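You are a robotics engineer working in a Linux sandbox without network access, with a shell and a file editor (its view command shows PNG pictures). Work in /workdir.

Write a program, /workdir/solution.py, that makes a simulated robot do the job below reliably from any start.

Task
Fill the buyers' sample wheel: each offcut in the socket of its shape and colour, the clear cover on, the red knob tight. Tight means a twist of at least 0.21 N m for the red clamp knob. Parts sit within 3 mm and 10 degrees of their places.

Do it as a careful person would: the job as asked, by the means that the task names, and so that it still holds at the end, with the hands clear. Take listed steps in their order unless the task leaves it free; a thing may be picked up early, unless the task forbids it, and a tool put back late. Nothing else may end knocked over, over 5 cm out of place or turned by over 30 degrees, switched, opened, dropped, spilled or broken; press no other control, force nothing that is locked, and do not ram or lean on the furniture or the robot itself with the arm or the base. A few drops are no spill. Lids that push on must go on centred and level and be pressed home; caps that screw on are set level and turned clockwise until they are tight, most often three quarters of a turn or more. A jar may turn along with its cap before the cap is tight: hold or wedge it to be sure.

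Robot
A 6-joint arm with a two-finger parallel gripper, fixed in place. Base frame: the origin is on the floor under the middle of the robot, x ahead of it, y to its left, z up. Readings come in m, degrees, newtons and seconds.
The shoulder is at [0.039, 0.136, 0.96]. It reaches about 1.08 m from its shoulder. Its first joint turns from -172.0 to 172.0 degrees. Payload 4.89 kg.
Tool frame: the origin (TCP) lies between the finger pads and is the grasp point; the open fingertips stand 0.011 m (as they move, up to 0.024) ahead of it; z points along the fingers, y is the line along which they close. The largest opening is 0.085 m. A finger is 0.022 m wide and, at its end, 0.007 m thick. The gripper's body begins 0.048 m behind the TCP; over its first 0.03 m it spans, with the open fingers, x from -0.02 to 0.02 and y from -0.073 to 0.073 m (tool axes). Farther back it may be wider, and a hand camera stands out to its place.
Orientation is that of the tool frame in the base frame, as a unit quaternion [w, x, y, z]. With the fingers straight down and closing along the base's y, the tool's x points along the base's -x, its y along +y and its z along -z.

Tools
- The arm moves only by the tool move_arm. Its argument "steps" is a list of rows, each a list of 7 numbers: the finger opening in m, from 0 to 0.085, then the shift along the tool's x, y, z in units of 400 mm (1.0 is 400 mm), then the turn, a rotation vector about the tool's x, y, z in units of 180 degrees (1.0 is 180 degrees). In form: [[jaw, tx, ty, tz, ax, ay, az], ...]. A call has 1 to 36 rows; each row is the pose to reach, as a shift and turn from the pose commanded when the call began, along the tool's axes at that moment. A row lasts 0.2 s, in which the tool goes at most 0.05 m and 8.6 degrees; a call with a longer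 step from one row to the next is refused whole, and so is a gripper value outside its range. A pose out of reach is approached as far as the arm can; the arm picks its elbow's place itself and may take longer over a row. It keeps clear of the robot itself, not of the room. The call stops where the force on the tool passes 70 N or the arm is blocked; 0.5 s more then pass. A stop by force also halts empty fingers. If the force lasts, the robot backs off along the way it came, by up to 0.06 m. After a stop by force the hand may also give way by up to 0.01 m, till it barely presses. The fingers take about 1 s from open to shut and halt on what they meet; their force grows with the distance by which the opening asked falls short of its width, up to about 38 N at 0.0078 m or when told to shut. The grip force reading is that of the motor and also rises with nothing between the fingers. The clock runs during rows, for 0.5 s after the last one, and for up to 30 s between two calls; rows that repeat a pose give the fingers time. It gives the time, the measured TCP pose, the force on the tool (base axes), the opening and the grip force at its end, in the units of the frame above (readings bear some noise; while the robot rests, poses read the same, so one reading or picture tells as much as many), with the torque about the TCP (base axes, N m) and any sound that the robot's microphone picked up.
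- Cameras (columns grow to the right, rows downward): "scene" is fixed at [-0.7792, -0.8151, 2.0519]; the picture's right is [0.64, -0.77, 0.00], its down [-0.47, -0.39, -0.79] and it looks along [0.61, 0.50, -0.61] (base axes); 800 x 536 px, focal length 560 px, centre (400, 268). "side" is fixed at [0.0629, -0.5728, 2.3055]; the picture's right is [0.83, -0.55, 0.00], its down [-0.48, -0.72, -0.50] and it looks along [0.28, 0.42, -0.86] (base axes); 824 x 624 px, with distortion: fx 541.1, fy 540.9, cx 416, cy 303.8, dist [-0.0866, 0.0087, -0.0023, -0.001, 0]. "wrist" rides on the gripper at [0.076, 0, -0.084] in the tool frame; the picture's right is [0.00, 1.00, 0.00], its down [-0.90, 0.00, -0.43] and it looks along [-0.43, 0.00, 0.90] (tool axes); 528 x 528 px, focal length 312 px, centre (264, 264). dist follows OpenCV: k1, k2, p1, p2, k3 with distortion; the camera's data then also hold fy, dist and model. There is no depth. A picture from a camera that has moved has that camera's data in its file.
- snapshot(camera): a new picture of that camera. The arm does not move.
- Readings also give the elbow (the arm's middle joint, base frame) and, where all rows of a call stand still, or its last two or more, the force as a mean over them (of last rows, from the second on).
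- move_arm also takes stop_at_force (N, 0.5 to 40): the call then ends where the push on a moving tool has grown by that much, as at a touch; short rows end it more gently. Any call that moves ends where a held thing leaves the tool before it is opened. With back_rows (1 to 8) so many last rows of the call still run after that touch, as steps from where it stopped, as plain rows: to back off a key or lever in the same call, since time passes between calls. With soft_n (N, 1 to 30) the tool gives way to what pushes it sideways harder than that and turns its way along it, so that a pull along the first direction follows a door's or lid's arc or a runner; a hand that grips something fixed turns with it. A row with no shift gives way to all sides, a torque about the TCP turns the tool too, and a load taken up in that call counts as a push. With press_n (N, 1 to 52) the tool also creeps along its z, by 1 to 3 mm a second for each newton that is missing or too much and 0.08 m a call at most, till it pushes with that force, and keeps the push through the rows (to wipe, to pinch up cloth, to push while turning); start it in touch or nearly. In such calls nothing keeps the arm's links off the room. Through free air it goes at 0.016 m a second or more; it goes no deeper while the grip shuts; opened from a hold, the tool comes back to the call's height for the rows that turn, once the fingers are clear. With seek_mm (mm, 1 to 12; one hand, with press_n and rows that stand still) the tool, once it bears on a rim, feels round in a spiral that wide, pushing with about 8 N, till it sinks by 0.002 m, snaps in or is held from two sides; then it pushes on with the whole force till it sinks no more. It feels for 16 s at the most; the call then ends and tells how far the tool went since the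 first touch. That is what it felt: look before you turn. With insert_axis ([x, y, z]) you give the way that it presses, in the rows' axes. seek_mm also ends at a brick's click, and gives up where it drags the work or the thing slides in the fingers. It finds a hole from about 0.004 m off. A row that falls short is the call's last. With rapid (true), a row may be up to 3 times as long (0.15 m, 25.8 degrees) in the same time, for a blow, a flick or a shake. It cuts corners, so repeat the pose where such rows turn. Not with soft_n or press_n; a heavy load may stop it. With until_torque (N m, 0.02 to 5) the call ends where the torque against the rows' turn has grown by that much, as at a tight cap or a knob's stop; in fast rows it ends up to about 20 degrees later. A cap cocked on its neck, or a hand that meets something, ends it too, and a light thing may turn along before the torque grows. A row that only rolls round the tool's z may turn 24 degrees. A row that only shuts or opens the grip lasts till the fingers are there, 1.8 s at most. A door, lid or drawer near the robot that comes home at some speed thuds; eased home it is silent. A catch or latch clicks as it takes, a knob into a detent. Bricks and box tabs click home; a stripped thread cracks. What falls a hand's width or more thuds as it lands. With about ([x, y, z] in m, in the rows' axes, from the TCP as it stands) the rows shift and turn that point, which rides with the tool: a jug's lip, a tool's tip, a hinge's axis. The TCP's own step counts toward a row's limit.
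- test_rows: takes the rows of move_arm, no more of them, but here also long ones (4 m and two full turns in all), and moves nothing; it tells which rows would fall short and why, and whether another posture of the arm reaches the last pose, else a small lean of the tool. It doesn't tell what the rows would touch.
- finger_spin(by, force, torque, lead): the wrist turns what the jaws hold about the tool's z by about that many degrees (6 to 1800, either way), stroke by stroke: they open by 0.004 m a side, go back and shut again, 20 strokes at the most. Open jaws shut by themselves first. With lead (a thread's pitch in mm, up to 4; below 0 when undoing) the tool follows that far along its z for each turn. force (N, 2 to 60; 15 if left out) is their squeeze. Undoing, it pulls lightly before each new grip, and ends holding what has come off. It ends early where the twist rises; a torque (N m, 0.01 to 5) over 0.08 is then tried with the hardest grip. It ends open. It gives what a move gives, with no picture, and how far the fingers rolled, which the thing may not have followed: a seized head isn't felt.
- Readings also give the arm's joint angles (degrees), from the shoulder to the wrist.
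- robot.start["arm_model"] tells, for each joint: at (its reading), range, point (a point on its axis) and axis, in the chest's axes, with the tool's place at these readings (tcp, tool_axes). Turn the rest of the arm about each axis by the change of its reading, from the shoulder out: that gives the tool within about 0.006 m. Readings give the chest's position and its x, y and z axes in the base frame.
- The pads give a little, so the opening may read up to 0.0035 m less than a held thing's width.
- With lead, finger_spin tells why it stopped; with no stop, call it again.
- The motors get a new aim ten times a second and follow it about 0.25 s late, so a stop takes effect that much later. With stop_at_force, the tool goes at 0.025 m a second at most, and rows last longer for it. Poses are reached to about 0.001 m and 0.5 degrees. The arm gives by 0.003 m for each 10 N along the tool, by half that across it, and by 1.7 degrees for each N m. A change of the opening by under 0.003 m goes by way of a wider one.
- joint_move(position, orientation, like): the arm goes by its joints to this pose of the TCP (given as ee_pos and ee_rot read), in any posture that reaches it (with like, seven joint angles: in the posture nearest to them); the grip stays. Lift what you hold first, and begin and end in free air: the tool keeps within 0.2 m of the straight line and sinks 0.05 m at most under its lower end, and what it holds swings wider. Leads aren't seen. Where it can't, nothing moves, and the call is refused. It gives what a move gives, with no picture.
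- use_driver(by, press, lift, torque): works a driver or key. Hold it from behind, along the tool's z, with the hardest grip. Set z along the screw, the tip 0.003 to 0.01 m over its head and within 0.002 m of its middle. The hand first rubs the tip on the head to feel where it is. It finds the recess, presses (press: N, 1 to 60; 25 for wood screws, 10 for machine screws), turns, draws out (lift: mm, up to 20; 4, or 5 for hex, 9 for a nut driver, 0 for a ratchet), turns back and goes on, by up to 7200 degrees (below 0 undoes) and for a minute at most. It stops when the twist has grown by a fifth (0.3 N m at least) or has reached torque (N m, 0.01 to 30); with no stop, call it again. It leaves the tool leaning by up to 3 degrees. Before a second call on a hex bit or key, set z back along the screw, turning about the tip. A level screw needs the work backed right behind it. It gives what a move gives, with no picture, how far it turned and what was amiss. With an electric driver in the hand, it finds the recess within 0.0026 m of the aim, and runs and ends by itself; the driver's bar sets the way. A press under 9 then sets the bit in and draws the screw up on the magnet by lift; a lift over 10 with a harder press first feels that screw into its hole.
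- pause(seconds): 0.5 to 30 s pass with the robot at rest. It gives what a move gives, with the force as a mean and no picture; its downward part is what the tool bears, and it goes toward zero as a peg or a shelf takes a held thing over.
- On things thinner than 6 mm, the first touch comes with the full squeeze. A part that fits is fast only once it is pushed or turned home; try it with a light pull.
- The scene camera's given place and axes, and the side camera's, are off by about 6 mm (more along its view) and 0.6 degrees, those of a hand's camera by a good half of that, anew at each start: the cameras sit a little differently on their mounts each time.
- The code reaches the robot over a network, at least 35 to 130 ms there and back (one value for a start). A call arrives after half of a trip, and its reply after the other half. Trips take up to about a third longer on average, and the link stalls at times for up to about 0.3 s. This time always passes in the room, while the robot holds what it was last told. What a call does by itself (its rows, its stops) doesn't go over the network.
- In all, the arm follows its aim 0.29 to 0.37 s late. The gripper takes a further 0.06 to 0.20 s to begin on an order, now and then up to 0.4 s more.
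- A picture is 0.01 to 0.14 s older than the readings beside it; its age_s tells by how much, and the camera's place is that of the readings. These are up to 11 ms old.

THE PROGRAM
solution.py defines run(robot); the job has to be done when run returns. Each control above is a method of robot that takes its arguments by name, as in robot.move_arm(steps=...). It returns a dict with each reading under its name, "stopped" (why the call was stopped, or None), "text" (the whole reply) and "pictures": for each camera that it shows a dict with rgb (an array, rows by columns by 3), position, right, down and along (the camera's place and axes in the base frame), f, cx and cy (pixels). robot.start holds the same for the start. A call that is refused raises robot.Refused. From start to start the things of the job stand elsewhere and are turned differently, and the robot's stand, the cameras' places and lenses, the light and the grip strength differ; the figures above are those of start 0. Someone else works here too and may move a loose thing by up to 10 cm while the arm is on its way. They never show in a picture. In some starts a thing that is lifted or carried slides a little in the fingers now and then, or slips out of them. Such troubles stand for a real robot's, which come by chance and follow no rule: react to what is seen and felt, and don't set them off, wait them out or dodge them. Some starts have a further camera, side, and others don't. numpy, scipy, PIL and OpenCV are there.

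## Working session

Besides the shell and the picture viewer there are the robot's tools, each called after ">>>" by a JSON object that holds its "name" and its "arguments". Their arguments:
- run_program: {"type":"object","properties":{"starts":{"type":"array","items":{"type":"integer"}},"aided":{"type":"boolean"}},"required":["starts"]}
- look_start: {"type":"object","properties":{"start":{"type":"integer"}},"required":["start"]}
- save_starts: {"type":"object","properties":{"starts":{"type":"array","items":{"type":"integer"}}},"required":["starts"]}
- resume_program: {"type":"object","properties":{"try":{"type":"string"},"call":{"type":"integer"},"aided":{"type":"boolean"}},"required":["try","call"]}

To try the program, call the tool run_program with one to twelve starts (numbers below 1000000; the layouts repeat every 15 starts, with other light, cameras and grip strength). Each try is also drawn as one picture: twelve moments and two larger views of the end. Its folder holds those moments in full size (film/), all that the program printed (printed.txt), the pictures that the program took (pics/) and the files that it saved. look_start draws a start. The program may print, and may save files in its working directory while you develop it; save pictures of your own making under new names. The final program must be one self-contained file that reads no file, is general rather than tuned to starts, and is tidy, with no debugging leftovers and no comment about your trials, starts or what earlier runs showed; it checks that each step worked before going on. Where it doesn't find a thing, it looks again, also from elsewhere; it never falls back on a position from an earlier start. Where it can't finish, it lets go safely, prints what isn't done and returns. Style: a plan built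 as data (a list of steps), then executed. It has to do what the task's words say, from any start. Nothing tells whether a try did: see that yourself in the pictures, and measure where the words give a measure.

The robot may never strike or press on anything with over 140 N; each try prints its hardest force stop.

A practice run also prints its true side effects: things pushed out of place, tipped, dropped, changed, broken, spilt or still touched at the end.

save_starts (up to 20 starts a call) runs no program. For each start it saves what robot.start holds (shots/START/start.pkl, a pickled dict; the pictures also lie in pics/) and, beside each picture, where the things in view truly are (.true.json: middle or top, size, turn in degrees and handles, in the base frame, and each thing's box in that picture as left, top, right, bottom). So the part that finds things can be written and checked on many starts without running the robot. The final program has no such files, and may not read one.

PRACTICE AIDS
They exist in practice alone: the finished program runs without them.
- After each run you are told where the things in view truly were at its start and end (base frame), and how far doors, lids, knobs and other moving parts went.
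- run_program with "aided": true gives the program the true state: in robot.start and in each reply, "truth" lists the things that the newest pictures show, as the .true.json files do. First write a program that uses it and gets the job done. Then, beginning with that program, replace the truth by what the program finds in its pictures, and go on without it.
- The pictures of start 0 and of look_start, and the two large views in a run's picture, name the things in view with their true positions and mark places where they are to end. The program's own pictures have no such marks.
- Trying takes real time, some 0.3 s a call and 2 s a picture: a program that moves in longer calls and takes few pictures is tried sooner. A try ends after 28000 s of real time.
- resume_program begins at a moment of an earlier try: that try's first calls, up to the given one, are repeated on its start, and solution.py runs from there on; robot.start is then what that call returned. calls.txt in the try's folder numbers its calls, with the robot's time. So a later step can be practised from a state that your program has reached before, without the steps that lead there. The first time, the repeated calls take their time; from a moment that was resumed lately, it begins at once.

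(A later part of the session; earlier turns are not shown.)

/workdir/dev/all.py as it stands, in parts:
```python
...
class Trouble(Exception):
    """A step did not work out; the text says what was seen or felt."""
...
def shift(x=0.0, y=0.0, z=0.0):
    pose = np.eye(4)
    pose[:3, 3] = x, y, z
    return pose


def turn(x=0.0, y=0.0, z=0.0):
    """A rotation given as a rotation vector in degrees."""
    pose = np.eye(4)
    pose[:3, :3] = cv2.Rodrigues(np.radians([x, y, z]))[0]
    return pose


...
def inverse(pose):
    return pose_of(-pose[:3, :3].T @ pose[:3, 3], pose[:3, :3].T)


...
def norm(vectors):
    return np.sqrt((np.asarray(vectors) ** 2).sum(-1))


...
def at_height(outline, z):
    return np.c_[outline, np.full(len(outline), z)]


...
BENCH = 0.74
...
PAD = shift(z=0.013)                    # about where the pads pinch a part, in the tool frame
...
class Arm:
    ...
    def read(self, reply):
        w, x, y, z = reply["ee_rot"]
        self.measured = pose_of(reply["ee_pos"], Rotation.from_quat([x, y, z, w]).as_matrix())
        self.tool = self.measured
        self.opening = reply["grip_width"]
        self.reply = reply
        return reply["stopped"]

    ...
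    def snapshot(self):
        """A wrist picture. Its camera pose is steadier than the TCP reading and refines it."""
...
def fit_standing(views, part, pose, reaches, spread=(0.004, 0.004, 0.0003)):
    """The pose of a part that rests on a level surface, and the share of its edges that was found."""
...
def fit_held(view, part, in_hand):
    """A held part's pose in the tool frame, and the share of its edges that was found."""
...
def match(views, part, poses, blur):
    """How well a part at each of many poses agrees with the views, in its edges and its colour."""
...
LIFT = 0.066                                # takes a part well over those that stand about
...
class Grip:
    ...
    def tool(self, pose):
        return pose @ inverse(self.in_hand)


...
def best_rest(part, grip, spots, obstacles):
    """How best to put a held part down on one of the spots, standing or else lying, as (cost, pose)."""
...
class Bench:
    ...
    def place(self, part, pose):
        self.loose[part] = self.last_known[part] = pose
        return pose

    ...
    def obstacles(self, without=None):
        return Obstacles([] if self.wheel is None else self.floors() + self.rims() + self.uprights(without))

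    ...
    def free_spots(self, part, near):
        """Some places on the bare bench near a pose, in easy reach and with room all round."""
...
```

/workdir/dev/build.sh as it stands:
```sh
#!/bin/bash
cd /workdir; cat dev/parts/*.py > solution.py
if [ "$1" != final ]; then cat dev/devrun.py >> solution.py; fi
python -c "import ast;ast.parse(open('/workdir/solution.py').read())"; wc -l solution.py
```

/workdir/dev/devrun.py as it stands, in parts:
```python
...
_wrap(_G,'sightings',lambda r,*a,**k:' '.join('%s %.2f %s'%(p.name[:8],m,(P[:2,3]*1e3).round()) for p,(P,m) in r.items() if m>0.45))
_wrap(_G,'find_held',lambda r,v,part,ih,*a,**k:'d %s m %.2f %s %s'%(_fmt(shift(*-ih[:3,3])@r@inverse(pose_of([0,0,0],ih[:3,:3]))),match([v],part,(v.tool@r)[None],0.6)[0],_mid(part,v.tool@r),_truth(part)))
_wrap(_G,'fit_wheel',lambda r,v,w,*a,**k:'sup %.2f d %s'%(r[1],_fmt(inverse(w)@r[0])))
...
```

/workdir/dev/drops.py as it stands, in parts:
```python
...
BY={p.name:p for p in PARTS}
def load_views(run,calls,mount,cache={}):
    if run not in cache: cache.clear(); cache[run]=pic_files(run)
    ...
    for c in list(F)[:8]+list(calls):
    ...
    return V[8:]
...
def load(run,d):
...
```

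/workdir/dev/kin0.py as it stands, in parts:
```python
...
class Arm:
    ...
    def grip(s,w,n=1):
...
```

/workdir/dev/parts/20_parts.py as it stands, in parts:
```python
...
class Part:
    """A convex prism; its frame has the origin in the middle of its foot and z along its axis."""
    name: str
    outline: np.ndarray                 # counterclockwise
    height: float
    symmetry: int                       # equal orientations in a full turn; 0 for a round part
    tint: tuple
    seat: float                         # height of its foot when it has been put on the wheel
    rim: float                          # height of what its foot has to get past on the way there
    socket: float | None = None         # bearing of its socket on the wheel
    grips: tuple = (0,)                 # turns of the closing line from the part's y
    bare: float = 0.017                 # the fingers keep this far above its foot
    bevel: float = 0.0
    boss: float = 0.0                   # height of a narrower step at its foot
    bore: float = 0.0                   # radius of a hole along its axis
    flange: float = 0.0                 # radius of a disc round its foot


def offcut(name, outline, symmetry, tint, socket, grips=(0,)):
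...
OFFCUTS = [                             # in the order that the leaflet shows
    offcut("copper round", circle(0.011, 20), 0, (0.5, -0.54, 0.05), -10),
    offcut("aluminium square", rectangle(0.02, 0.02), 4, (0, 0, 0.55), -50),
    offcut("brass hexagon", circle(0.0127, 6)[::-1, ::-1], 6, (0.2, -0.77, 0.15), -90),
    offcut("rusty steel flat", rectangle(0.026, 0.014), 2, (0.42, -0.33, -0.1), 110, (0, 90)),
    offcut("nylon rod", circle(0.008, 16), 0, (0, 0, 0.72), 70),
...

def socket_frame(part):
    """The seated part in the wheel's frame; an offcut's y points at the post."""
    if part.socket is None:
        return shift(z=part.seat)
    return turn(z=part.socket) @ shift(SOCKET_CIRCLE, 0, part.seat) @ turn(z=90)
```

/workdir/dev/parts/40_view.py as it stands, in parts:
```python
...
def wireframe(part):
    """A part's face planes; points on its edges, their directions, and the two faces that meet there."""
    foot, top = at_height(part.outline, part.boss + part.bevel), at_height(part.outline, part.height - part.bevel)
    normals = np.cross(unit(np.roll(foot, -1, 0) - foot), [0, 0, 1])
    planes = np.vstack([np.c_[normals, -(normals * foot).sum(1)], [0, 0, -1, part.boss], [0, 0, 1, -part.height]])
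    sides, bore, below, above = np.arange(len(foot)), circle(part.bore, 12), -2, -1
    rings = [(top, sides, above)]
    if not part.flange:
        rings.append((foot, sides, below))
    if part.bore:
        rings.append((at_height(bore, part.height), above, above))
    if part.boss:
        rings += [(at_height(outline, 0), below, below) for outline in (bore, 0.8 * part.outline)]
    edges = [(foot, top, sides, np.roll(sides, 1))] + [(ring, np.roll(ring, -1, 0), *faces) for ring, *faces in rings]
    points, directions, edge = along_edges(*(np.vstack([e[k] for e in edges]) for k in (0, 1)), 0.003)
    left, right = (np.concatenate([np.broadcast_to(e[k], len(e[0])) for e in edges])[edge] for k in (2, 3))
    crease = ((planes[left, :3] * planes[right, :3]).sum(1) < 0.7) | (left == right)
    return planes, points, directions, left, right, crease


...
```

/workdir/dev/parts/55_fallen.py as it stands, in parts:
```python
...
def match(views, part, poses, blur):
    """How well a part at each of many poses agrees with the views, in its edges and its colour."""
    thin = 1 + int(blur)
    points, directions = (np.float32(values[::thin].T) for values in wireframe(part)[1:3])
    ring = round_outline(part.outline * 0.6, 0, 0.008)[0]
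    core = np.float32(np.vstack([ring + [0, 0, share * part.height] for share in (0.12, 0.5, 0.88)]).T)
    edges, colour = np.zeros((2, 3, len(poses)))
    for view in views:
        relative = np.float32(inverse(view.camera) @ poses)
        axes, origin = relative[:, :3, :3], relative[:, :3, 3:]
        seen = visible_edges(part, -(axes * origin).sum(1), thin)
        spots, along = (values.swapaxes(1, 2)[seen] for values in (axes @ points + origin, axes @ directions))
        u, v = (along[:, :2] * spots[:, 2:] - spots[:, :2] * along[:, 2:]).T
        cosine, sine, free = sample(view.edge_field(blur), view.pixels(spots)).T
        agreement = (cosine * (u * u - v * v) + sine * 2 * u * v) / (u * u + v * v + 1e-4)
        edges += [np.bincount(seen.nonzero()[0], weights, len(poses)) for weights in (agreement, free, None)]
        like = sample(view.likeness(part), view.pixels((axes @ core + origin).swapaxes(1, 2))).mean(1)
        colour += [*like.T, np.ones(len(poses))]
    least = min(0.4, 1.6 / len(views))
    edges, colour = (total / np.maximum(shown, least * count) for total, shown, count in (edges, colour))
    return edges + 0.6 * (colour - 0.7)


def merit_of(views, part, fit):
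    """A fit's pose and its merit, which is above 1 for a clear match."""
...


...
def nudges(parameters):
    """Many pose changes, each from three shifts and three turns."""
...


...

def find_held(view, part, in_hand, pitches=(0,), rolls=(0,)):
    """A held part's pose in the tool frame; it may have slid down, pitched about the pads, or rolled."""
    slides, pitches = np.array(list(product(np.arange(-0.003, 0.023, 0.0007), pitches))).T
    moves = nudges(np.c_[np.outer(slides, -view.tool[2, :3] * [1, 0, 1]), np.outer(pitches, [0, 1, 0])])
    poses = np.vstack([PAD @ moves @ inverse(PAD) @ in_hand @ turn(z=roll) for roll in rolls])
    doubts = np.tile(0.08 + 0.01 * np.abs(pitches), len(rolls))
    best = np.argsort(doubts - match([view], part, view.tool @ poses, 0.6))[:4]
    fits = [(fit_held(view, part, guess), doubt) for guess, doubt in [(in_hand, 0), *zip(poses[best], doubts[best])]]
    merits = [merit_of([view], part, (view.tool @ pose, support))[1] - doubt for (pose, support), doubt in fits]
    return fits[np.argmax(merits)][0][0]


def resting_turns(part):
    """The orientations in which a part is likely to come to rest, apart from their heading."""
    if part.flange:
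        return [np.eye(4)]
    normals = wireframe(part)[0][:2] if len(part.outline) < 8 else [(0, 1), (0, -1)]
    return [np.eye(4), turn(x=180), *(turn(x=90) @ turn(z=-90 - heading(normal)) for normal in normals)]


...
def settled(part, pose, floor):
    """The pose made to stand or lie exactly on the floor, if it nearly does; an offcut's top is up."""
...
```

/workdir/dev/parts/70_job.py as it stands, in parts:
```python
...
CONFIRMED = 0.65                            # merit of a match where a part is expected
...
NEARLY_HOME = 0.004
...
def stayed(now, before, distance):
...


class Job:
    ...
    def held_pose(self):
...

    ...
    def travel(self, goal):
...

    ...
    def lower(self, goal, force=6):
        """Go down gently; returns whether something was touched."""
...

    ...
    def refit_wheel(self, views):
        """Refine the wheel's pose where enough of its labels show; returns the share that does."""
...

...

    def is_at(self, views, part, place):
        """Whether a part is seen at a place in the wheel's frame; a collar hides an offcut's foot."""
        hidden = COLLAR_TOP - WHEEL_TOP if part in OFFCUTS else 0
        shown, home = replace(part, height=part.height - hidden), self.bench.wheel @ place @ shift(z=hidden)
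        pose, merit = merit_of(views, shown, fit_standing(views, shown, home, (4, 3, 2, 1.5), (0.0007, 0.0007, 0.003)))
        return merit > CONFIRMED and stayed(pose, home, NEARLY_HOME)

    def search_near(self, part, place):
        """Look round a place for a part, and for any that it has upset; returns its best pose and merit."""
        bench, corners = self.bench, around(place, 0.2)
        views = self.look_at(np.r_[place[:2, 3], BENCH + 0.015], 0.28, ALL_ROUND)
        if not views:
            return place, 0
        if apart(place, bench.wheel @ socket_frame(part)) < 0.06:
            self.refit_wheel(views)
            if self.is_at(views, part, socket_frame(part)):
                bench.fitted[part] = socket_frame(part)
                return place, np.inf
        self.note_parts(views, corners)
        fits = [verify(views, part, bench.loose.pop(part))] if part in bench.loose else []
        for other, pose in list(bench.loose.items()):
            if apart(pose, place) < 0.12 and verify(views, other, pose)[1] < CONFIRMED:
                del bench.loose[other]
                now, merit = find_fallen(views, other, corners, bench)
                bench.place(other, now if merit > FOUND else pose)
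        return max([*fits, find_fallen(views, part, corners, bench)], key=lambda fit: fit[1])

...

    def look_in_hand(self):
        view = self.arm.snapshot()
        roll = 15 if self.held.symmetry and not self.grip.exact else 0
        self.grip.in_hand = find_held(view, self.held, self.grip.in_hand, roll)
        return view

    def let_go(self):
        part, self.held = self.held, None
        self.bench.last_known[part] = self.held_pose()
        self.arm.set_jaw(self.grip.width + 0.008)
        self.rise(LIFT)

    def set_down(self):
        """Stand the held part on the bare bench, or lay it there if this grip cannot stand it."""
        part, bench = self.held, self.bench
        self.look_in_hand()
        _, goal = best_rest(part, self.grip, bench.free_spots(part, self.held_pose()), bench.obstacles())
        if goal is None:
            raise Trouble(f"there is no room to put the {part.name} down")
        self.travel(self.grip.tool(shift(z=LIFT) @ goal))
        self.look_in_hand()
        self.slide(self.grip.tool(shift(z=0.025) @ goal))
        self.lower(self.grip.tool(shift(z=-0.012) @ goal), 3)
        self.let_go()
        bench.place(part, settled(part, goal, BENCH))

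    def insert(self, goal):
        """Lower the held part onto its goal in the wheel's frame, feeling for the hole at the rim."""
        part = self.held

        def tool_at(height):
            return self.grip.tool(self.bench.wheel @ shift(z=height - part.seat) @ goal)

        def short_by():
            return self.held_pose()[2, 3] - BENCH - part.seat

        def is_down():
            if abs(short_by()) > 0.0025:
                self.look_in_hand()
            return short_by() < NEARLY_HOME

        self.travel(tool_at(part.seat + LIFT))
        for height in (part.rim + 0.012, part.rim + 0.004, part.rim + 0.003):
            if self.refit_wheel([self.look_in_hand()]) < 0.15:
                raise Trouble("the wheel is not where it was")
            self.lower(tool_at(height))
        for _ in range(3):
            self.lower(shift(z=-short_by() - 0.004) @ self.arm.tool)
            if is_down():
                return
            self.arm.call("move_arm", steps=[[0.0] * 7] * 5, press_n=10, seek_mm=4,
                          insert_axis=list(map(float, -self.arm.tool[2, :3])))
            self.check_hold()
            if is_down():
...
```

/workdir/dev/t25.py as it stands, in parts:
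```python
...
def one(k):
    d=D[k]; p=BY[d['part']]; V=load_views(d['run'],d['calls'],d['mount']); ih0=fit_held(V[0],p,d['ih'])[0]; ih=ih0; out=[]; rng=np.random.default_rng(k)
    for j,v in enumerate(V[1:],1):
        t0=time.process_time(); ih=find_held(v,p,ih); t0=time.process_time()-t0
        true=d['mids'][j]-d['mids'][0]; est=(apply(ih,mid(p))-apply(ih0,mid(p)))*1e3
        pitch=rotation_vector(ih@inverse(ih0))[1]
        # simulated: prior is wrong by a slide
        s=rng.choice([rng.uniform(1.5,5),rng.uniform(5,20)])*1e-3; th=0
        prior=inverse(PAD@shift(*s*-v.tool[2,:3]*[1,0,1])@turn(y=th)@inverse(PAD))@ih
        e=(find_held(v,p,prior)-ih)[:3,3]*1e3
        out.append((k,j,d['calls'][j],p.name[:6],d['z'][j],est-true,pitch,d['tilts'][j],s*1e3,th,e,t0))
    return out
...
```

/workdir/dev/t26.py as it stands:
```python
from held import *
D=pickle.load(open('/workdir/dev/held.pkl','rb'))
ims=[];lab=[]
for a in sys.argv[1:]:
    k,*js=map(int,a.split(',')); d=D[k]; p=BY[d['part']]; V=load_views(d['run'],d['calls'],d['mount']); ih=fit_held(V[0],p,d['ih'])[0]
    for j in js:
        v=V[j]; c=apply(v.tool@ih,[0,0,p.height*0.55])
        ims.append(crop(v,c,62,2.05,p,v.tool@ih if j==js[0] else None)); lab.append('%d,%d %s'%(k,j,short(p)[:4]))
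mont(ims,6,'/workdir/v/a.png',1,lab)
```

```bash
cd /workdir && python - <<'E'
s=open('dev/parts/40_view.py').read()
s=s.replace('''    if not part.flange:
        rings.append((foot, sides, below))''','''    if not (part.flange or part.sunk):
        rings.append((foot, sides, below))''')
s=s.replace('''    foot, top = at_height(part.outline, part.boss + part.bevel), at_height(part.outline, part.height - part.bevel)
''','''    foot, top = (at_height(part.outline, z) for z in (part.sunk or part.boss + part.bevel, part.height - part.bevel))
''')
open('dev/parts/40_view.py','w').write(s)
s=open('dev/parts/20_parts.py').read()
s=s.replace('''    flange: float = 0.0                 # radius of a disc round its foot
''','''    flange: float = 0.0                 # radius of a disc round its foot
    sunk: float = 0.0                   # height of what is left out when it is matched with a picture
''')
s=s.replace('''def socket_frame(part):''','''@cache
def upper(part):
    """An offcut without its lower half, which a collar of the same colour hides or mimics."""
    return replace(part, sunk=part.height / 2) if part in OFFCUTS else part


def socket_frame(part):''')
open('dev/parts/20_parts.py','w').write(s)
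s=open('dev/parts/55_fallen.py').read()
s=s.replace('''    core = np.float32(np.vstack([ring + [0, 0, share * part.height] for share in (0.12, 0.5, 0.88)]).T)
''','''    core = np.float32(np.vstack([ring + [0, 0, z] for z in np.linspace(part.sunk, part.height, 9)[1::3]]).T)
''')
open('dev/parts/55_fallen.py','w').write(s)
E
cd dev; sed -i 's/find_held(v,p,/find_held(v,upper(p),/g' t25.py; export OMP_NUM_THREADS=1 OPENBLAS_NUM_THREADS=1; time python t25.py
```

```text
REAL     8 1 #299 zinc t z 0.806 err [-0.41  1.25 -2.68] pitch -0.0/0 | s 2.6 th 0.0 e [ 0.08  0.01 -0.02]
REAL     8 2 #301 zinc t z 0.770 err [ 0.36  1.04 -3.03] pitch -0.0/0 | s 4.3 th 0.0 e [ 0.18  0.01 -0.2 ]
     SIM 9 1 #319 clear  z 0.848 err [0.12 0.2  0.03] pitch -0.0/0 | s 4.5 th 0.0 e [ 1.02  0.02 -1.69]
REAL SIM 23 2 #159 lead h z 0.769 err [-0.17 -0.78 12.16] pitch 0.0/0 | s 1.9 th 0.0 e [-0.01 -0.   -1.9 ]
REAL     25 1 #197 zinc t z 0.806 err [-0.43  0.11 -3.27] pitch -0.0/1 | s 2.1 th 0.0 e [ 0.07 -0.   -0.14]
REAL     25 2 #199 zinc t z 0.770 err [ 0.67  0.54 -2.94] pitch -0.0/0 | s 2.8 th 0.0 e [ 0.5  -0.02 -0.69]
     SIM 27 2 #239 red cl z 0.835 err [ 0.54 -0.67  0.33] pitch 0.0/0 | s 2.6 th 0.0 e [ 0.51 -0.02 -1.28]
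REAL     30 2 #79 brass  z 0.770 err [-0.7   0.18  1.54] pitch 0.0/0 | s 3.6 th 0.0 e [-0.23  0.    0.34]
REAL     36 1 #197 zinc t z 0.802 err [ 0.6  -0.3  -1.79] pitch -0.0/0 | s 2.1 th 0.0 e [-0.17  0.02  0.41]
REAL     36 2 #199 zinc t z 0.768 err [ 1.34 -0.46 -1.54] pitch -0.0/0 | s 15.2 th 0.0 e [-0.28  0.05  0.57]
REAL     36 3 #209 zinc t z 0.792 err [ 0.43 -0.76 -1.78] pitch -0.0/1 | s 3.3 th 0.0 e [-0.03  0.04  0.01]
REAL     42 2 #79 brass  z 0.771 err [1.54 1.11 0.19] pitch 0.0/1 | s 6.4 th 0.0 e [-0.19  0.01  0.34]
REAL     48 1 #201 zinc t z 0.806 err [ 0.6   1.02 -1.61] pitch -0.0/0 | s 13.9 th 0.0 e [ 0.16  0.   -0.1 ]
     SIM 52 2 #59 alumin z 0.770 err [ 0.35  0.06 -0.22] pitch 0.0/0 | s 13.3 th 0.0 e [-0.09 -0.    1.22]
REAL     54 1 #97 rusty  z 0.806 err [ 0.55  0.27 -1.53] pitch -0.0/1 | s 12.8 th 0.0 e [0.   0.03 1.03]
     SIM 58 1 #178 bakeli z 0.808 err [ 0.03  0.37 -0.61] pitch 0.0/0 | s 18.2 th 0.0 e [-0.  -0.   1.2]
REAL     59 1 #198 zinc t z 0.805 err [ 0.13  0.9  -3.14] pitch -0.0/0 | s 17.4 th 0.0 e [ 0.   0.  -0.1]
REAL     59 2 #200 zinc t z 0.770 err [ 0.45  0.18 -3.39] pitch -0.0/1 | s 2.8 th 0.0 e [-0.16 -0.01  0.42]
     SIM 61 2 #240 red cl z 0.836 err [-0.45 -0.05 -0.64] pitch 0.0/0 | s 11.5 th 0.0 e [-0.37 -0.04  1.54]
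REAL SIM 63 1 #57 alumin z 0.785 err [-0.28  0.01  2.46] pitch 0.0/8 | s 19.9 th 0.0 e [ 0.23 -0.03  1.66]
REAL     63 2 #59 alumin z 0.752 err [-0.85  0.72  3.02] pitch -0.0/6 | s 3.3 th 0.0 e [-0.36 -0.06  0.66]
REAL     63 3 #69 alumin z 0.776 err [-2.09  0.95  3.59] pitch -0.0/5 | s 2.1 th 0.0 e [-0.32 -0.05  0.43]
     SIM 69 1 #186 lead h z 0.807 err [-0.51  1.27 -0.11] pitch -0.0/1 | s 12.9 th 0.0 e [-0.11 -0.01 -1.23]
REAL     72 1 #255 zinc t z 0.806 err [ 0.17  0.35 -3.33] pitch -0.0/0 | s 4.4 th 0.0 e [ 0.16  0.02 -0.39]
REAL     72 2 #257 zinc t z 0.770 err [ 0.53  0.29 -2.73] pitch -0.0/0 | s 1.9 th 0.0 e [-0.03  0.01 -0.01]
     SIM 78 2 #100 rusty  z 0.770 err [ 0.35  0.47 -0.63] pitch 0.0/0 | s 10.6 th 0.0 e [-0.14  0.01  5.27]
REAL     82 5 #46 copper z 0.766 err [ 0.37  0.2  -1.62] pitch 0.0/0 | s 10.4 th 0.0 e [-0.05  0.01  0.57]
     SIM 82 6 #48 copper z 0.765 err [ 0.11  0.23 -1.3 ] pitch 0.0/6 | s 6.6 th 0.0 e [-0.47  0.01 -4.67]
REAL SIM 82 8 #52 copper z 0.765 err [ 0.99 -0.26 18.77] pitch 0.0/5 | s 3.6 th 0.0 e [-0.24  0.04 -3.59]
REAL     82 9 #54 copper z 0.765 err [ 0.84  0.73 19.05] pitch 0.0/4 | s 11.9 th 0.0 e [-0.17  0.03 -0.88]
REAL     82 10 #56 copper z 0.835 err [ 3.26  0.26 36.58] pitch 0.0/5 | s 3.3 th 0.0 e [-0.16  0.01  0.69]
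REAL SIM 82 11 #58 copper z 0.808 err [ 2.96 -0.54 36.58] pitch 0.0/5 | s 15.8 th 0.0 e [-0.47 -0.02 -1.93]
REAL     86 2 #181 brass  z 0.780 err [-12.49   0.22  13.75] pitch 0.0/14 | s 10.5 th 0.0 e [-0.63  0.01  0.91]
REAL     86 3 #183 brass  z 0.763 err [-13.03  -0.04  13.14] pitch 0.0/13 | s 4.3 th 0.0 e [-0.23 -0.    0.32]
REAL     86 4 #186 brass  z 0.763 err [-12.49  -0.24  13.6 ] pitch 0.0/13 | s 2.9 th 0.0 e [-0.2   0.01  0.3 ]
REAL SIM 86 5 #188 brass  z 0.761 err [-13.17   0.27  12.75] pitch 0.0/15 | s 2.0 th 0.0 e [ 1.02  0.01 -1.59]
REAL SIM 86 6 #190 brass  z 0.760 err [-12.27  -0.02  12.92] pitch 0.0/14 | s 2.8 th 0.0 e [ 1.49 -0.   -2.23]
     SIM 91 3 #66 alumin z 0.775 err [-0.63  0.4  -0.43] pitch -0.0/27 | s 9.3 th 0.0 e [-1.06 -0.01  1.36]
     SIM 91 4 #69 alumin z 0.755 err [-0.7  -0.04  0.22] pitch 0.0/28 | s 13.6 th 0.0 e [-1.41 -0.04  1.79]
237 0.08481484859071733
real	0m34.011s
user	0m59.766s
sys	0m1.635s
```

```bash
cd /workdir
cat > dev/t27.py <<'E'
from held import *
import multiprocessing as mp
cv2.setNumThreads(1)
D=pickle.load(open('/workdir/dev/held.pkl','rb'))
def one(k):
    d=D[k]; p=BY[d['part']]; V=load_views(d['run'],d['calls'],d['mount']); ih=fit_held(V[0],p,d['ih'])[0]; out=[]
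    m=lambda v,ih: match([v],upper(p),(v.tool@ih)[None],0.6)[0]
    for j,v in enumerate(V[1:],1):
        moved=norm(d['mids'][j]-d['mids'][0])
        if moved>1.5 and j>1: break
        ih2=fit_held(v,p,ih)[0]
        out.append((k,j,moved,m(V[j-1],ih),m(v,ih2),*[m(v,fit_held(v,p,shift(*s*v.tool[2,:3]*[1,0,1])@ih)[0]) for s in (0.0025,0.004,0.008,0.015)]))
        ih=ih2
    return out
R=np.array(sum(mp.Pool(2).map(one,range(len(D))),[]))
print(R[R[:,2]>1.7])
S=R[R[:,2]<=1.7]
for name,Q in (('first',S[S[:,1]==1]),('later',S[S[:,1]>1])):
    print(name,len(Q),'stay abs',np.percentile(Q[:,4],[0,5,25,50]),'drop',np.percentile(Q[:,3]-Q[:,4],[50,90,95,100]))
    for c in range(5,9): print('  moved abs',np.percentile(Q[:,c],[50,90,100]),'drop',np.percentile(Q[:,3]-Q[:,c],[0,2,10,50]))
E
cd dev; export OMP_NUM_THREADS=1 OPENBLAS_NUM_THREADS=1; time python t27.py
```

```text
[[33.    1.    2.98  0.85  0.62  0.41  0.1   0.09 -0.12]
 [36.    1.    3.78  0.69  0.41  0.3   0.31 -0.08 -0.02]
 [54.    1.    2.13  0.76  0.77  0.25  0.07  0.08 -0.01]
 [63.    1.   20.43  1.04 -0.05  0.22  0.12 -0.25 -0.06]
 [67.    1.    2.53  0.85  0.68  0.38  0.13 -0.    0.4 ]
 [70.    1.    2.61  0.79  0.4   0.24  0.3  -0.07  0.19]]
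first 92 stay abs [0.57 0.66 0.78 0.85] drop [0.01 0.12 0.14 0.2 ]
  moved abs [0.55 0.74 0.9 ] drop [-0.39 -0.24  0.07  0.31]
  moved abs [0.38 0.61 0.77] drop [-0.23 -0.17  0.28  0.49]
  moved abs [0.12 0.36 0.59] drop [0.09 0.21 0.48 0.72]
  moved abs [0.02 0.21 0.55] drop [0.13 0.18 0.57 0.84]
later 123 stay abs [0.16 0.61 0.74 0.82] drop [0.02 0.12 0.15 0.47]
  moved abs [0.52 0.79 0.94] drop [-0.29 -0.18 -0.01  0.34]
  moved abs [0.36 0.67 0.88] drop [-0.2  -0.07  0.06  0.46]
  moved abs [0.14 0.49 0.69] drop [-0.34  0.04  0.36  0.67]
  moved abs [0.01 0.33 0.7 ] drop [-0.09  0.08  0.41  0.83]
real	0m44.941s
user	1m7.343s
sys	0m2.945s
```

```bash
cd /workdir && sed -n 556,640p runs/012_start47/trace.txt | cut -c1-200 | grep -v snapshot | grep -v sightings; grep -n "plan_move zinc" runs/012_start4[67]/trace.txt; sed -n 1,5p runs/012_start47/calls.txt
```

```text
  #346 move_arm 26  t 571.9 [0.7345, -0.1244, 0.8537] F [-0.5, 0.2, -0.6] w 0.0506 0.1 
verify zinc tri m 0.87 d [ 0.5  0.2 -0. ] [ 737.5 -153.7  746.9] yaw 92.5 tilt 90.0 TRUE [0.738, -0.152, 0.751] yaw 94.0 tilt 90
verify zinc tri m 0.87 d [ 0.5  0.2 -0. ] [ 737.5 -153.7  746.9] yaw 92.5 tilt 90.0 TRUE [0.738, -0.152, 0.751] yaw 94.0 tilt 90
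  #348 move_arm 1  t 573.1 [0.7377, -0.141, 0.8171] F [-0.7, 0.2, 0.5] w 0.0506 0.1 
verify zinc tri m 0.90 d [ 0.2 -0.1 -0. ] [ 737.8 -154.1  746.9] yaw 93.5 tilt 90.0 TRUE [0.738, -0.152, 0.751] yaw 94.0 tilt 90
verify zinc tri m 0.90 d [ 0.2 -0.1 -0. ] [ 737.8 -154.1  746.9] yaw 93.5 tilt 90.0 TRUE [0.738, -0.152, 0.751] yaw 94.0 tilt 90
  #350 move_arm 1  t 574.3 [0.7371, -0.1382, 0.8174] F [-0.4, 1.0, -0.2] w 0.0506 0.2 
  #351 move_arm 9 {'stop_at_force': 4} t 576.8 [0.7366, -0.1394, 0.7775] F [-0.4, 0.8, 1.4] w 0.0506 0.0 
verify zinc tri m 0.83 d [-0.2 -1.3  0. ] [ 737.6 -155.4  747. ] yaw 93.3 tilt 90.0 TRUE [0.738, -0.152, 0.751] yaw 94.0 tilt 90
  #353 move_arm 1  t 577.8 [0.7368, -0.1417, 0.7766] F [-0.1, 0.3, -0.5] w 0.0506 0.1 
  #354 move_arm 1  t 579.7 [0.7368, -0.1417, 0.7767] F [0.3, -0.4, 0.0] w 0.0401 32.5 mean force: [-0.03, 0.17, -0.18]
  #356 move_arm 4  t 581.2 [0.736, -0.143, 0.8422] F [0.2, 1.3, 0.2] w 0.0401 32.5 
find_held d [ 2.2  0.  -7.9] rv[ -0.  -21.6   0. ] m 0.91 [ 736.1 -151.7  820.1] yaw 93.5 tilt 90.0 TRUE [0.737, -0.154, 0.817] yaw 94.0 tilt 90
  #358 move_arm 12  t 584.8 [0.5645, -0.1413, 0.8354] F [-0.1, -0.5, -0.6] w 0.0401 31.9 
find_held d [-0.2  0.   0. ] rv[ 0.  -1.3 -0. ] m 0.99 [ 563.4 -140.1  811.5] yaw 149.6 tilt 90.2 TRUE [0.564, -0.14, 0.808] yaw 151.0 tilt 90
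  #360 move_arm 3  t 586.3 [0.5646, -0.143, 0.7945] F [-0.2, 0.1, -1.7] w 0.0401 32.8 
  #361 move_arm 8 {'stop_at_force': 3} t 587.8 [0.5648, -0.143, 0.7831] F [1.0, -0.3, -0.2] w 0.0401 32.5 stopped in row 5: the force on the tool changed by as much as was asked; the commanded pose no
  #362 move_arm 1  t 589.1 [0.5648, -0.143, 0.7831] F [0.6, 0.0, 0.2] w 0.0481 0.0 mean force: [-0.04, 0.06, 0.09]
  #363 move_arm 4  t 590.6 [0.5641, -0.1433, 0.8494] F [0.2, 0.2, 0.3] w 0.0481 0.1 
set_down done
plan_move zinc triangle NONE
plan_move zinc triangle cost 31 exact 0 w 21.3 o 36.3 lean 45
  #364 move_arm 19  t 625.0 [0.5378, -0.1804, 0.8357] F [0.1, -0.7, 0.1] w 0.0363 0.2 
verify zinc tri m 0.91 d [-0.7 -1.1  0. ] [ 562.2 -142.7  745.7] yaw 150.0 tilt 90.0 TRUE [0.558, -0.139, 0.751] yaw 150.0 tilt 90
verify zinc tri m 0.91 d [-0.7 -1.1  0. ] [ 562.2 -142.7  745.7] yaw 150.0 tilt 90.0 TRUE [0.558, -0.139, 0.751] yaw 150.0 tilt 90
  #366 move_arm 1  t 626.3 [0.5463, -0.1608, 0.8093] F [0.6, 0.1, 0.5] w 0.0363 0.1 
verify zinc tri m 0.87 d [-0.8 -0.9 -0. ] [ 561.3 -143.6  745.7] yaw 149.8 tilt 90.0 TRUE [0.558, -0.139, 0.751] yaw 150.0 tilt 90
verify zinc tri m 0.87 d [-0.8 -0.9 -0. ] [ 561.3 -143.6  745.7] yaw 149.8 tilt 90.0 TRUE [0.558, -0.139, 0.751] yaw 150.0 tilt 90
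  #368 move_arm 1  t 627.4 [0.5477, -0.161, 0.8062] F [1.1, 0.5, -0.3] w 0.0363 0.0 
  #369 move_arm 8 {'stop_at_force': 4} t 629.7 [0.5488, -0.1609, 0.7674] F [0.0, 0.7, 0.3] w 0.0363 0.0 
verify zinc tri m 0.84 d [ 0.1  0.1 -0. ] [ 561.6 -143.6  745.7] yaw 150.2 tilt 90.0 TRUE [0.558, -0.139, 0.751] yaw 150.0 tilt 90
  #371 move_arm 1  t 630.7 [0.5475, -0.1614, 0.7664] F [-0.7, -0.5, 0.2] w 0.0363 0.0 
  #372 move_arm 1  t 632.0 [0.5474, -0.1619, 0.7695] F [-1.5, 2.5, 10.4] w 0.0222 33.0 mean force: [-0.83, 0.63, 6.02]
  #374 move_arm 4  t 633.4 [0.5477, -0.1607, 0.7996] F [0.0, 0.0, 0.8] w 0.0 25.1 stopped in row 4: the held thing left the tool; the commanded pose is now the measured one
  #375 move_arm 3  t 634.6 [0.5477, -0.161, 0.7992] F [0.1, -0.1, -0.1] w 0.0 24.2 mean force: [0.17, -0.03, 0.03]
  #376 move_arm 1  t 635.5 [0.5476, -0.1608, 0.8046] F [0.8, -0.1, -0.1] w 0.0 24.5 
PRINT the zinc triangle in its socket: the zinc triangle left the fingers
  #377 move_arm 4  t 637.0 [0.5476, -0.1615, 0.8803] F [-0.7, 0.2, 0.8] w 0.0 24.3 
  #378 move_arm 14  t 640.5 [0.5417, -0.1138, 0.9355] F [0.5, 0.0, 0.4] w 0.0853 0.1 
  #380 move_arm 12  t 643.7 [0.5723, -0.1154, 0.9376] F [0.0, -0.1, 0.0] w 0.0853 0.1 
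  #382 move_arm 13  t 647.1 [0.5587, -0.1212, 0.9378] F [0.3, 0.5, 0.2] w 0.0853 0.0 
  #384 move_arm 13  t 650.5 [0.5661, -0.1351, 0.9376] F [-0.5, 1.2, 0.3] w 0.0853 0.2 
verify zinc tri m 1.30 d [ 0.1  0.1 -0.1] [ 560.5 -140.9  752.4] yaw 151.3 tilt 90.0 TRUE [0.56, -0.14, 0.751] yaw 152.0 tilt 90
find_fallen zinc tri m 1.30 [ 560.5 -140.9  752.4] yaw 151.3 tilt 90.0 TRUE [0.56, -0.14, 0.751] yaw 152.0 tilt 90
plan_move zinc triangle NONE
plan_move zinc triangle cost 26 exact 0 w 22.3 o 36.8 lean 52
  #386 move_arm 33  t 687.8 [0.5369, -0.1809, 0.8312] F [-0.1, -0.1, 0.7] w 0.0366 0.0 
verify zinc tri m 1.05 d [0.3 0.5 0. ] [ 560.9 -140.4  752.4] yaw 151.1 tilt 90.0 TRUE [0.56, -0.14, 0.751] yaw 152.0 tilt 90
verify zinc tri m 1.05 d [0.3 0.5 0. ] [ 560.9 -140.4  752.4] yaw 151.1 tilt 90.0 TRUE [0.56, -0.14, 0.751] yaw 152.0 tilt 90
  #388 move_arm 1  t 689.0 [0.5524, -0.155, 0.8092] F [-0.1, 0.1, -0.2] w 0.0366 0.1 
verify zinc tri m 1.00 d [-0.4 -0.2  0. ] [ 560.5 -140.7  752.4] yaw 150.9 tilt 90.0 TRUE [0.56, -0.14, 0.751] yaw 152.0 tilt 90
verify zinc tri m 1.00 d [-0.4 -0.2  0. ] [ 560.5 -140.7  752.4] yaw 150.9 tilt 90.0 TRUE [0.56, -0.14, 0.751] yaw 152.0 tilt 90
  #390 move_arm 1  t 690.2 [0.5504, -0.1565, 0.8046] F [0.4, -0.5, -0.5] w 0.0366 0.1 
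  #391 move_arm 8 {'stop_at_force': 4} t 692.4 [0.5503, -0.1565, 0.7646] F [-1.0, -0.2, 0.0] w 0.0366 0.0 
verify zinc tri m 0.92 d [0.5 0.  0. ] [ 560.9 -140.6  752.4] yaw 151.4 tilt 90.0 TRUE [0.56, -0.14, 0.751] yaw 152.0 tilt 90
  #393 move_arm 1  t 693.5 [0.5511, -0.1558, 0.7655] F [0.1, 0.4, 0.2] w 0.0366 0.1 
  #394 move_arm 1  t 695.1 [0.5512, -0.1564, 0.7702] F [-2.1, 2.6, 14.2] w 0.0199 33.0 mean force: [-0.64, 0.97, 6.38]
  #396 move_arm 4  t 696.5 [0.5518, -0.1561, 0.7948] F [0.3, -0.6, 0.2] w 0.0 26.7 stopped in row 4: the held thing left the tool; the commanded pose is now the measured one
  #397 move_arm 3  t 697.8 [0.5517, -0.1562, 0.7945] F [0.0, -0.3, -0.1] w 0.0 26.2 mean force: [-0.21, 0.05, 0.01]
  #398 move_arm 1  t 698.6 [0.5508, -0.1569, 0.7996] F [-0.1, 0.0, 0.2] w 0.0 27.0 
PRINT the zinc triangle in its socket: the zinc triangle left the fingers
  #399 move_arm 5  t 700.3 [0.5499, -0.156, 0.8801] F [0.7, -0.1, 0.7] w 0.0 26.5 
  #400 move_arm 16  t 704.2 [0.5273, -0.1485, 0.9358] F [0.0, 0.5, -0.2] w 0.0852 0.2 
  #402 move_arm 12  t 707.4 [0.5556, -0.1471, 0.9372] F [-0.1, 0.0, 0.7] w 0.0852 0.0 
runs/012_start46/trace.txt:851:plan_move zinc triangle cost 0 exact 1 w 22.8 o 33.8 lean 0
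runs/012_start46/trace.txt:890:plan_move zinc triangle NONE
runs/012_start46/trace.txt:891:plan_move zinc triangle cost 18 exact 0 w 23.5 o 37.0 lean 55
runs/012_start46/trace.txt:918:plan_move zinc triangle NONE
runs/012_start46/trace.txt:919:plan_move zinc triangle cost 13 exact 0 w 22.3 o 33.9 lean 39
runs/012_start46/trace.txt:934:plan_move zinc triangle NONE
runs/012_start46/trace.txt:935:plan_move zinc triangle cost 29 exact 0 w 21.2 o 36.7 lean 40
runs/012_start46/trace.txt:966:plan_move zinc triangle NONE
runs/012_start46/trace.txt:967:plan_move zinc triangle cost 25 exact 0 w 22.3 o 36.9 lean 47
runs/012_start46/trace.txt:998:plan_move zinc triangle NONE
runs/012_start46/trace.txt:999:plan_move zinc triangle cost 28 exact 0 w 22.3 o 36.9 lean 41
runs/012_start46/trace.txt:1031:plan_move zinc triangle NONE
runs/012_start46/trace.txt:1032:plan_move zinc triangle cost 30 exact 0 w 21.3 o 36.5 lean 41
runs/012_start46/trace.txt:1051:plan_move zinc triangle NONE
runs/012_start46/trace.txt:1052:plan_move zinc triangle cost 31 exact 0 w 21.3 o 36.5 lean 35
runs/012_start46/trace.txt:1083:plan_move zinc triangle NONE
runs/012_start46/trace.txt:1084:plan_move zinc triangle cost 29 exact 0 w 22.3 o 36.8 lean 39
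runs/012_start46/trace.txt:1115:plan_move zinc triangle NONE
runs/012_start46/trace.txt:1116:plan_move zinc triangle cost 30 exact 0 w 21.2 o 36.6 lean 46
runs/012_start46/trace.txt:1148:plan_move zinc triangle NONE
runs/012_start46/trace.txt:1149:plan_move zinc triangle cost 29 exact 0 w 21.2 o 36.6 lean 41
runs/012_start47/trace.txt:515:plan_move zinc triangle cost 0 exact 1 w 22.8 o 33.8 lean 0
runs/012_start47/trace.txt:554:plan_move zinc triangle NONE
runs/012_start47/trace.txt:555:plan_move zinc triangle cost 34 exact 0 w 40.0 o 51.0 lean 26
runs/012_start47/trace.txt:582:plan_move zinc triangle NONE
runs/012_start47/trace.txt:583:plan_move zinc triangle cost 31 exact 0 w 21.3 o 36.3 lean 45
runs/012_start47/trace.txt:615:plan_move zinc triangle NONE
runs/012_start47/trace.txt:616:plan_move zinc triangle cost 26 exact 0 w 22.3 o 36.8 lean 52
runs/012_start47/trace.txt:647:plan_move zinc triangle NONE
runs/012_start47/trace.txt:648:plan_move zinc triangle cost 27 exact 0 w 22.3 o 37.4 lean 41
runs/012_start47/trace.txt:680:plan_move zinc triangle NONE
runs/012_start47/trace.txt:681:plan_move zinc triangle cost 25 exact 0 w 22.3 o 36.8 lean 46
runs/012_start47/trace.txt:713:plan_move zinc triangle NONE
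runs/012_start47/trace.txt:714:plan_move zinc triangle cost 25 exact 0 w 22.3 o 36.9 lean 45
runs/012_start47/trace.txt:746:plan_move zinc triangle NONE
runs/012_start47/trace.txt:747:plan_move zinc triangle cost 25 exact 0 w 22.3 o 36.8 lean 46
runs/012_start47/trace.txt:780:plan_move zinc triangle NONE
runs/012_start47/trace.txt:781:plan_move zinc triangle cost 25 exact 0 w 22.3 o 36.9 lean 45
1 2.1 s move_arm
2 2.2 s snapshot
3 3.9 s move_arm
4 4.0 s snapshot
5 5.7 s move_arm
```

```bash
cd /workdir && python - <<'E'
s=open('dev/parts/55_fallen.py').read()
a=s.index('def find_held'); b=s.index('def resting_turns')
s=s[:a]+'''def find_held(view, part, in_hand, pitches=(0,), rolls=(0,)):
    """A held part's pose in the tool frame; it may have slid down, pitched about the pads, or rolled."""
    fits = [(fit_held(view, part, in_hand), 0)]
    if len(rolls) > 1 or match([view], upper(part), (view.tool @ fits[0][0][0])[None], 0.6)[0] < 0.65:
        slides, pitches = np.array(list(product(np.arange(-0.003, 0.023, 0.0007), pitches))).T
        moves = nudges(np.c_[np.outer(slides, -view.tool[2, :3] * [1, 0, 1]), np.outer(pitches, [0, 1, 0])])
        poses = np.vstack([PAD @ moves @ inverse(PAD) @ in_hand @ turn(z=roll) for roll in rolls])
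        doubts = np.tile(0.08 + 0.01 * np.abs(pitches), len(rolls))
        best = np.argsort(doubts - match([view], part, view.tool @ poses, 0.6))[:4]
        fits += [(fit_held(view, part, pose), doubt) for pose, doubt in zip(poses[best], doubts[best])]
    merits = [merit_of([view], part, (view.tool @ pose, support))[1] - doubt for (pose, support), doubt in fits]
    return fits[np.argmax(merits)][0][0]


'''+s[b:]
open('dev/parts/55_fallen.py','w').write(s)

s=open('dev/parts/70_job.py').read()
a=s.index('    def look_in_hand'); b=s.index('    def let_go')
s=s[:a]+'''    def look_in_hand(self, pitches=(0,)):
        view = self.arm.snapshot()
        rolls = range(-15, 16, 5) if self.held.symmetry and not self.grip.exact else (0,)
        self.grip.in_hand = find_held(view, self.held, self.grip.in_hand, pitches, rolls)
        return view

'''+s[b:]
a=s.index('    def set_down'); b=s.index('    def insert')
s=s[:a]+'''    def set_down(self):
        """Stand the held part on the bare bench, or lay it there if this grip cannot stand it."""
        part, bench = self.held, self.bench
        spots = bench.free_spots(part, self.held_pose())
        self.look_in_hand()
        _, goal = best_rest(part, self.grip, spots, bench.obstacles())
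        if goal is not None:
            self.travel(self.grip.tool(shift(z=LIFT) @ goal))
            before = self.grip.in_hand
            self.look_in_hand(range(-30, 31, 3))
            if not stayed(self.grip.in_hand, before, 0.003):
                _, goal = best_rest(part, self.grip, spots, bench.obstacles())
        if goal is None:
            raise Trouble(f"there is no room to put the {part.name} down")
        self.travel(self.grip.tool(shift(z=0.025) @ goal))
        self.lower(self.grip.tool(shift(z=-0.012) @ goal), 3)
        self.let_go()
        bench.place(part, settled(part, goal, BENCH))

'''+s[b:]
s=s.replace('''        self.travel(tool_at(part.seat + LIFT))
        for height in (part.rim + 0.012, part.rim + 0.004, part.rim + 0.003):
            if self.refit_wheel([self.look_in_hand()]) < 0.15:
                raise Trouble("the wheel is not where it was")
''','''        as_gripped = self.grip.in_hand
        self.travel(tool_at(part.seat + LIFT))
        for height in (part.rim + 0.012, part.rim + 0.004, part.rim + 0.003):
            if self.refit_wheel([self.look_in_hand()]) < 0.15:
                raise Trouble("the wheel is not where it was")
            if not stayed(self.grip.in_hand, as_gripped, 0.008):
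                raise Trouble(f"the {part.name} has slid too far in the fingers")
''')
a=s.index('    def is_at'); b=s.index('    def search_near')
s=s[:a]+'''    def is_at(self, views, part, place):
        """Whether a part is seen at a place in the wheel's frame."""
        home = self.bench.wheel @ place
        fit = fit_standing(views, upper(part), home, (4, 3, 2, 1.5), (0.0007, 0.0007, 0.003))
        pose, merit = merit_of(views, upper(part), fit)
        return merit > CONFIRMED and stayed(pose, home, NEARLY_HOME)

'''+s[b:]
open('dev/parts/70_job.py','w').write(s)
s=open('dev/devrun.py').read()
s=s.replace("match([v],part,(v.tool@r)[None],0.6)[0]","match([v],upper(part),(v.tool@r)[None],0.6)[0]")
open('dev/devrun.py','w').write(s)
E
dev/build.sh
```

```text
1656 solution.py
```

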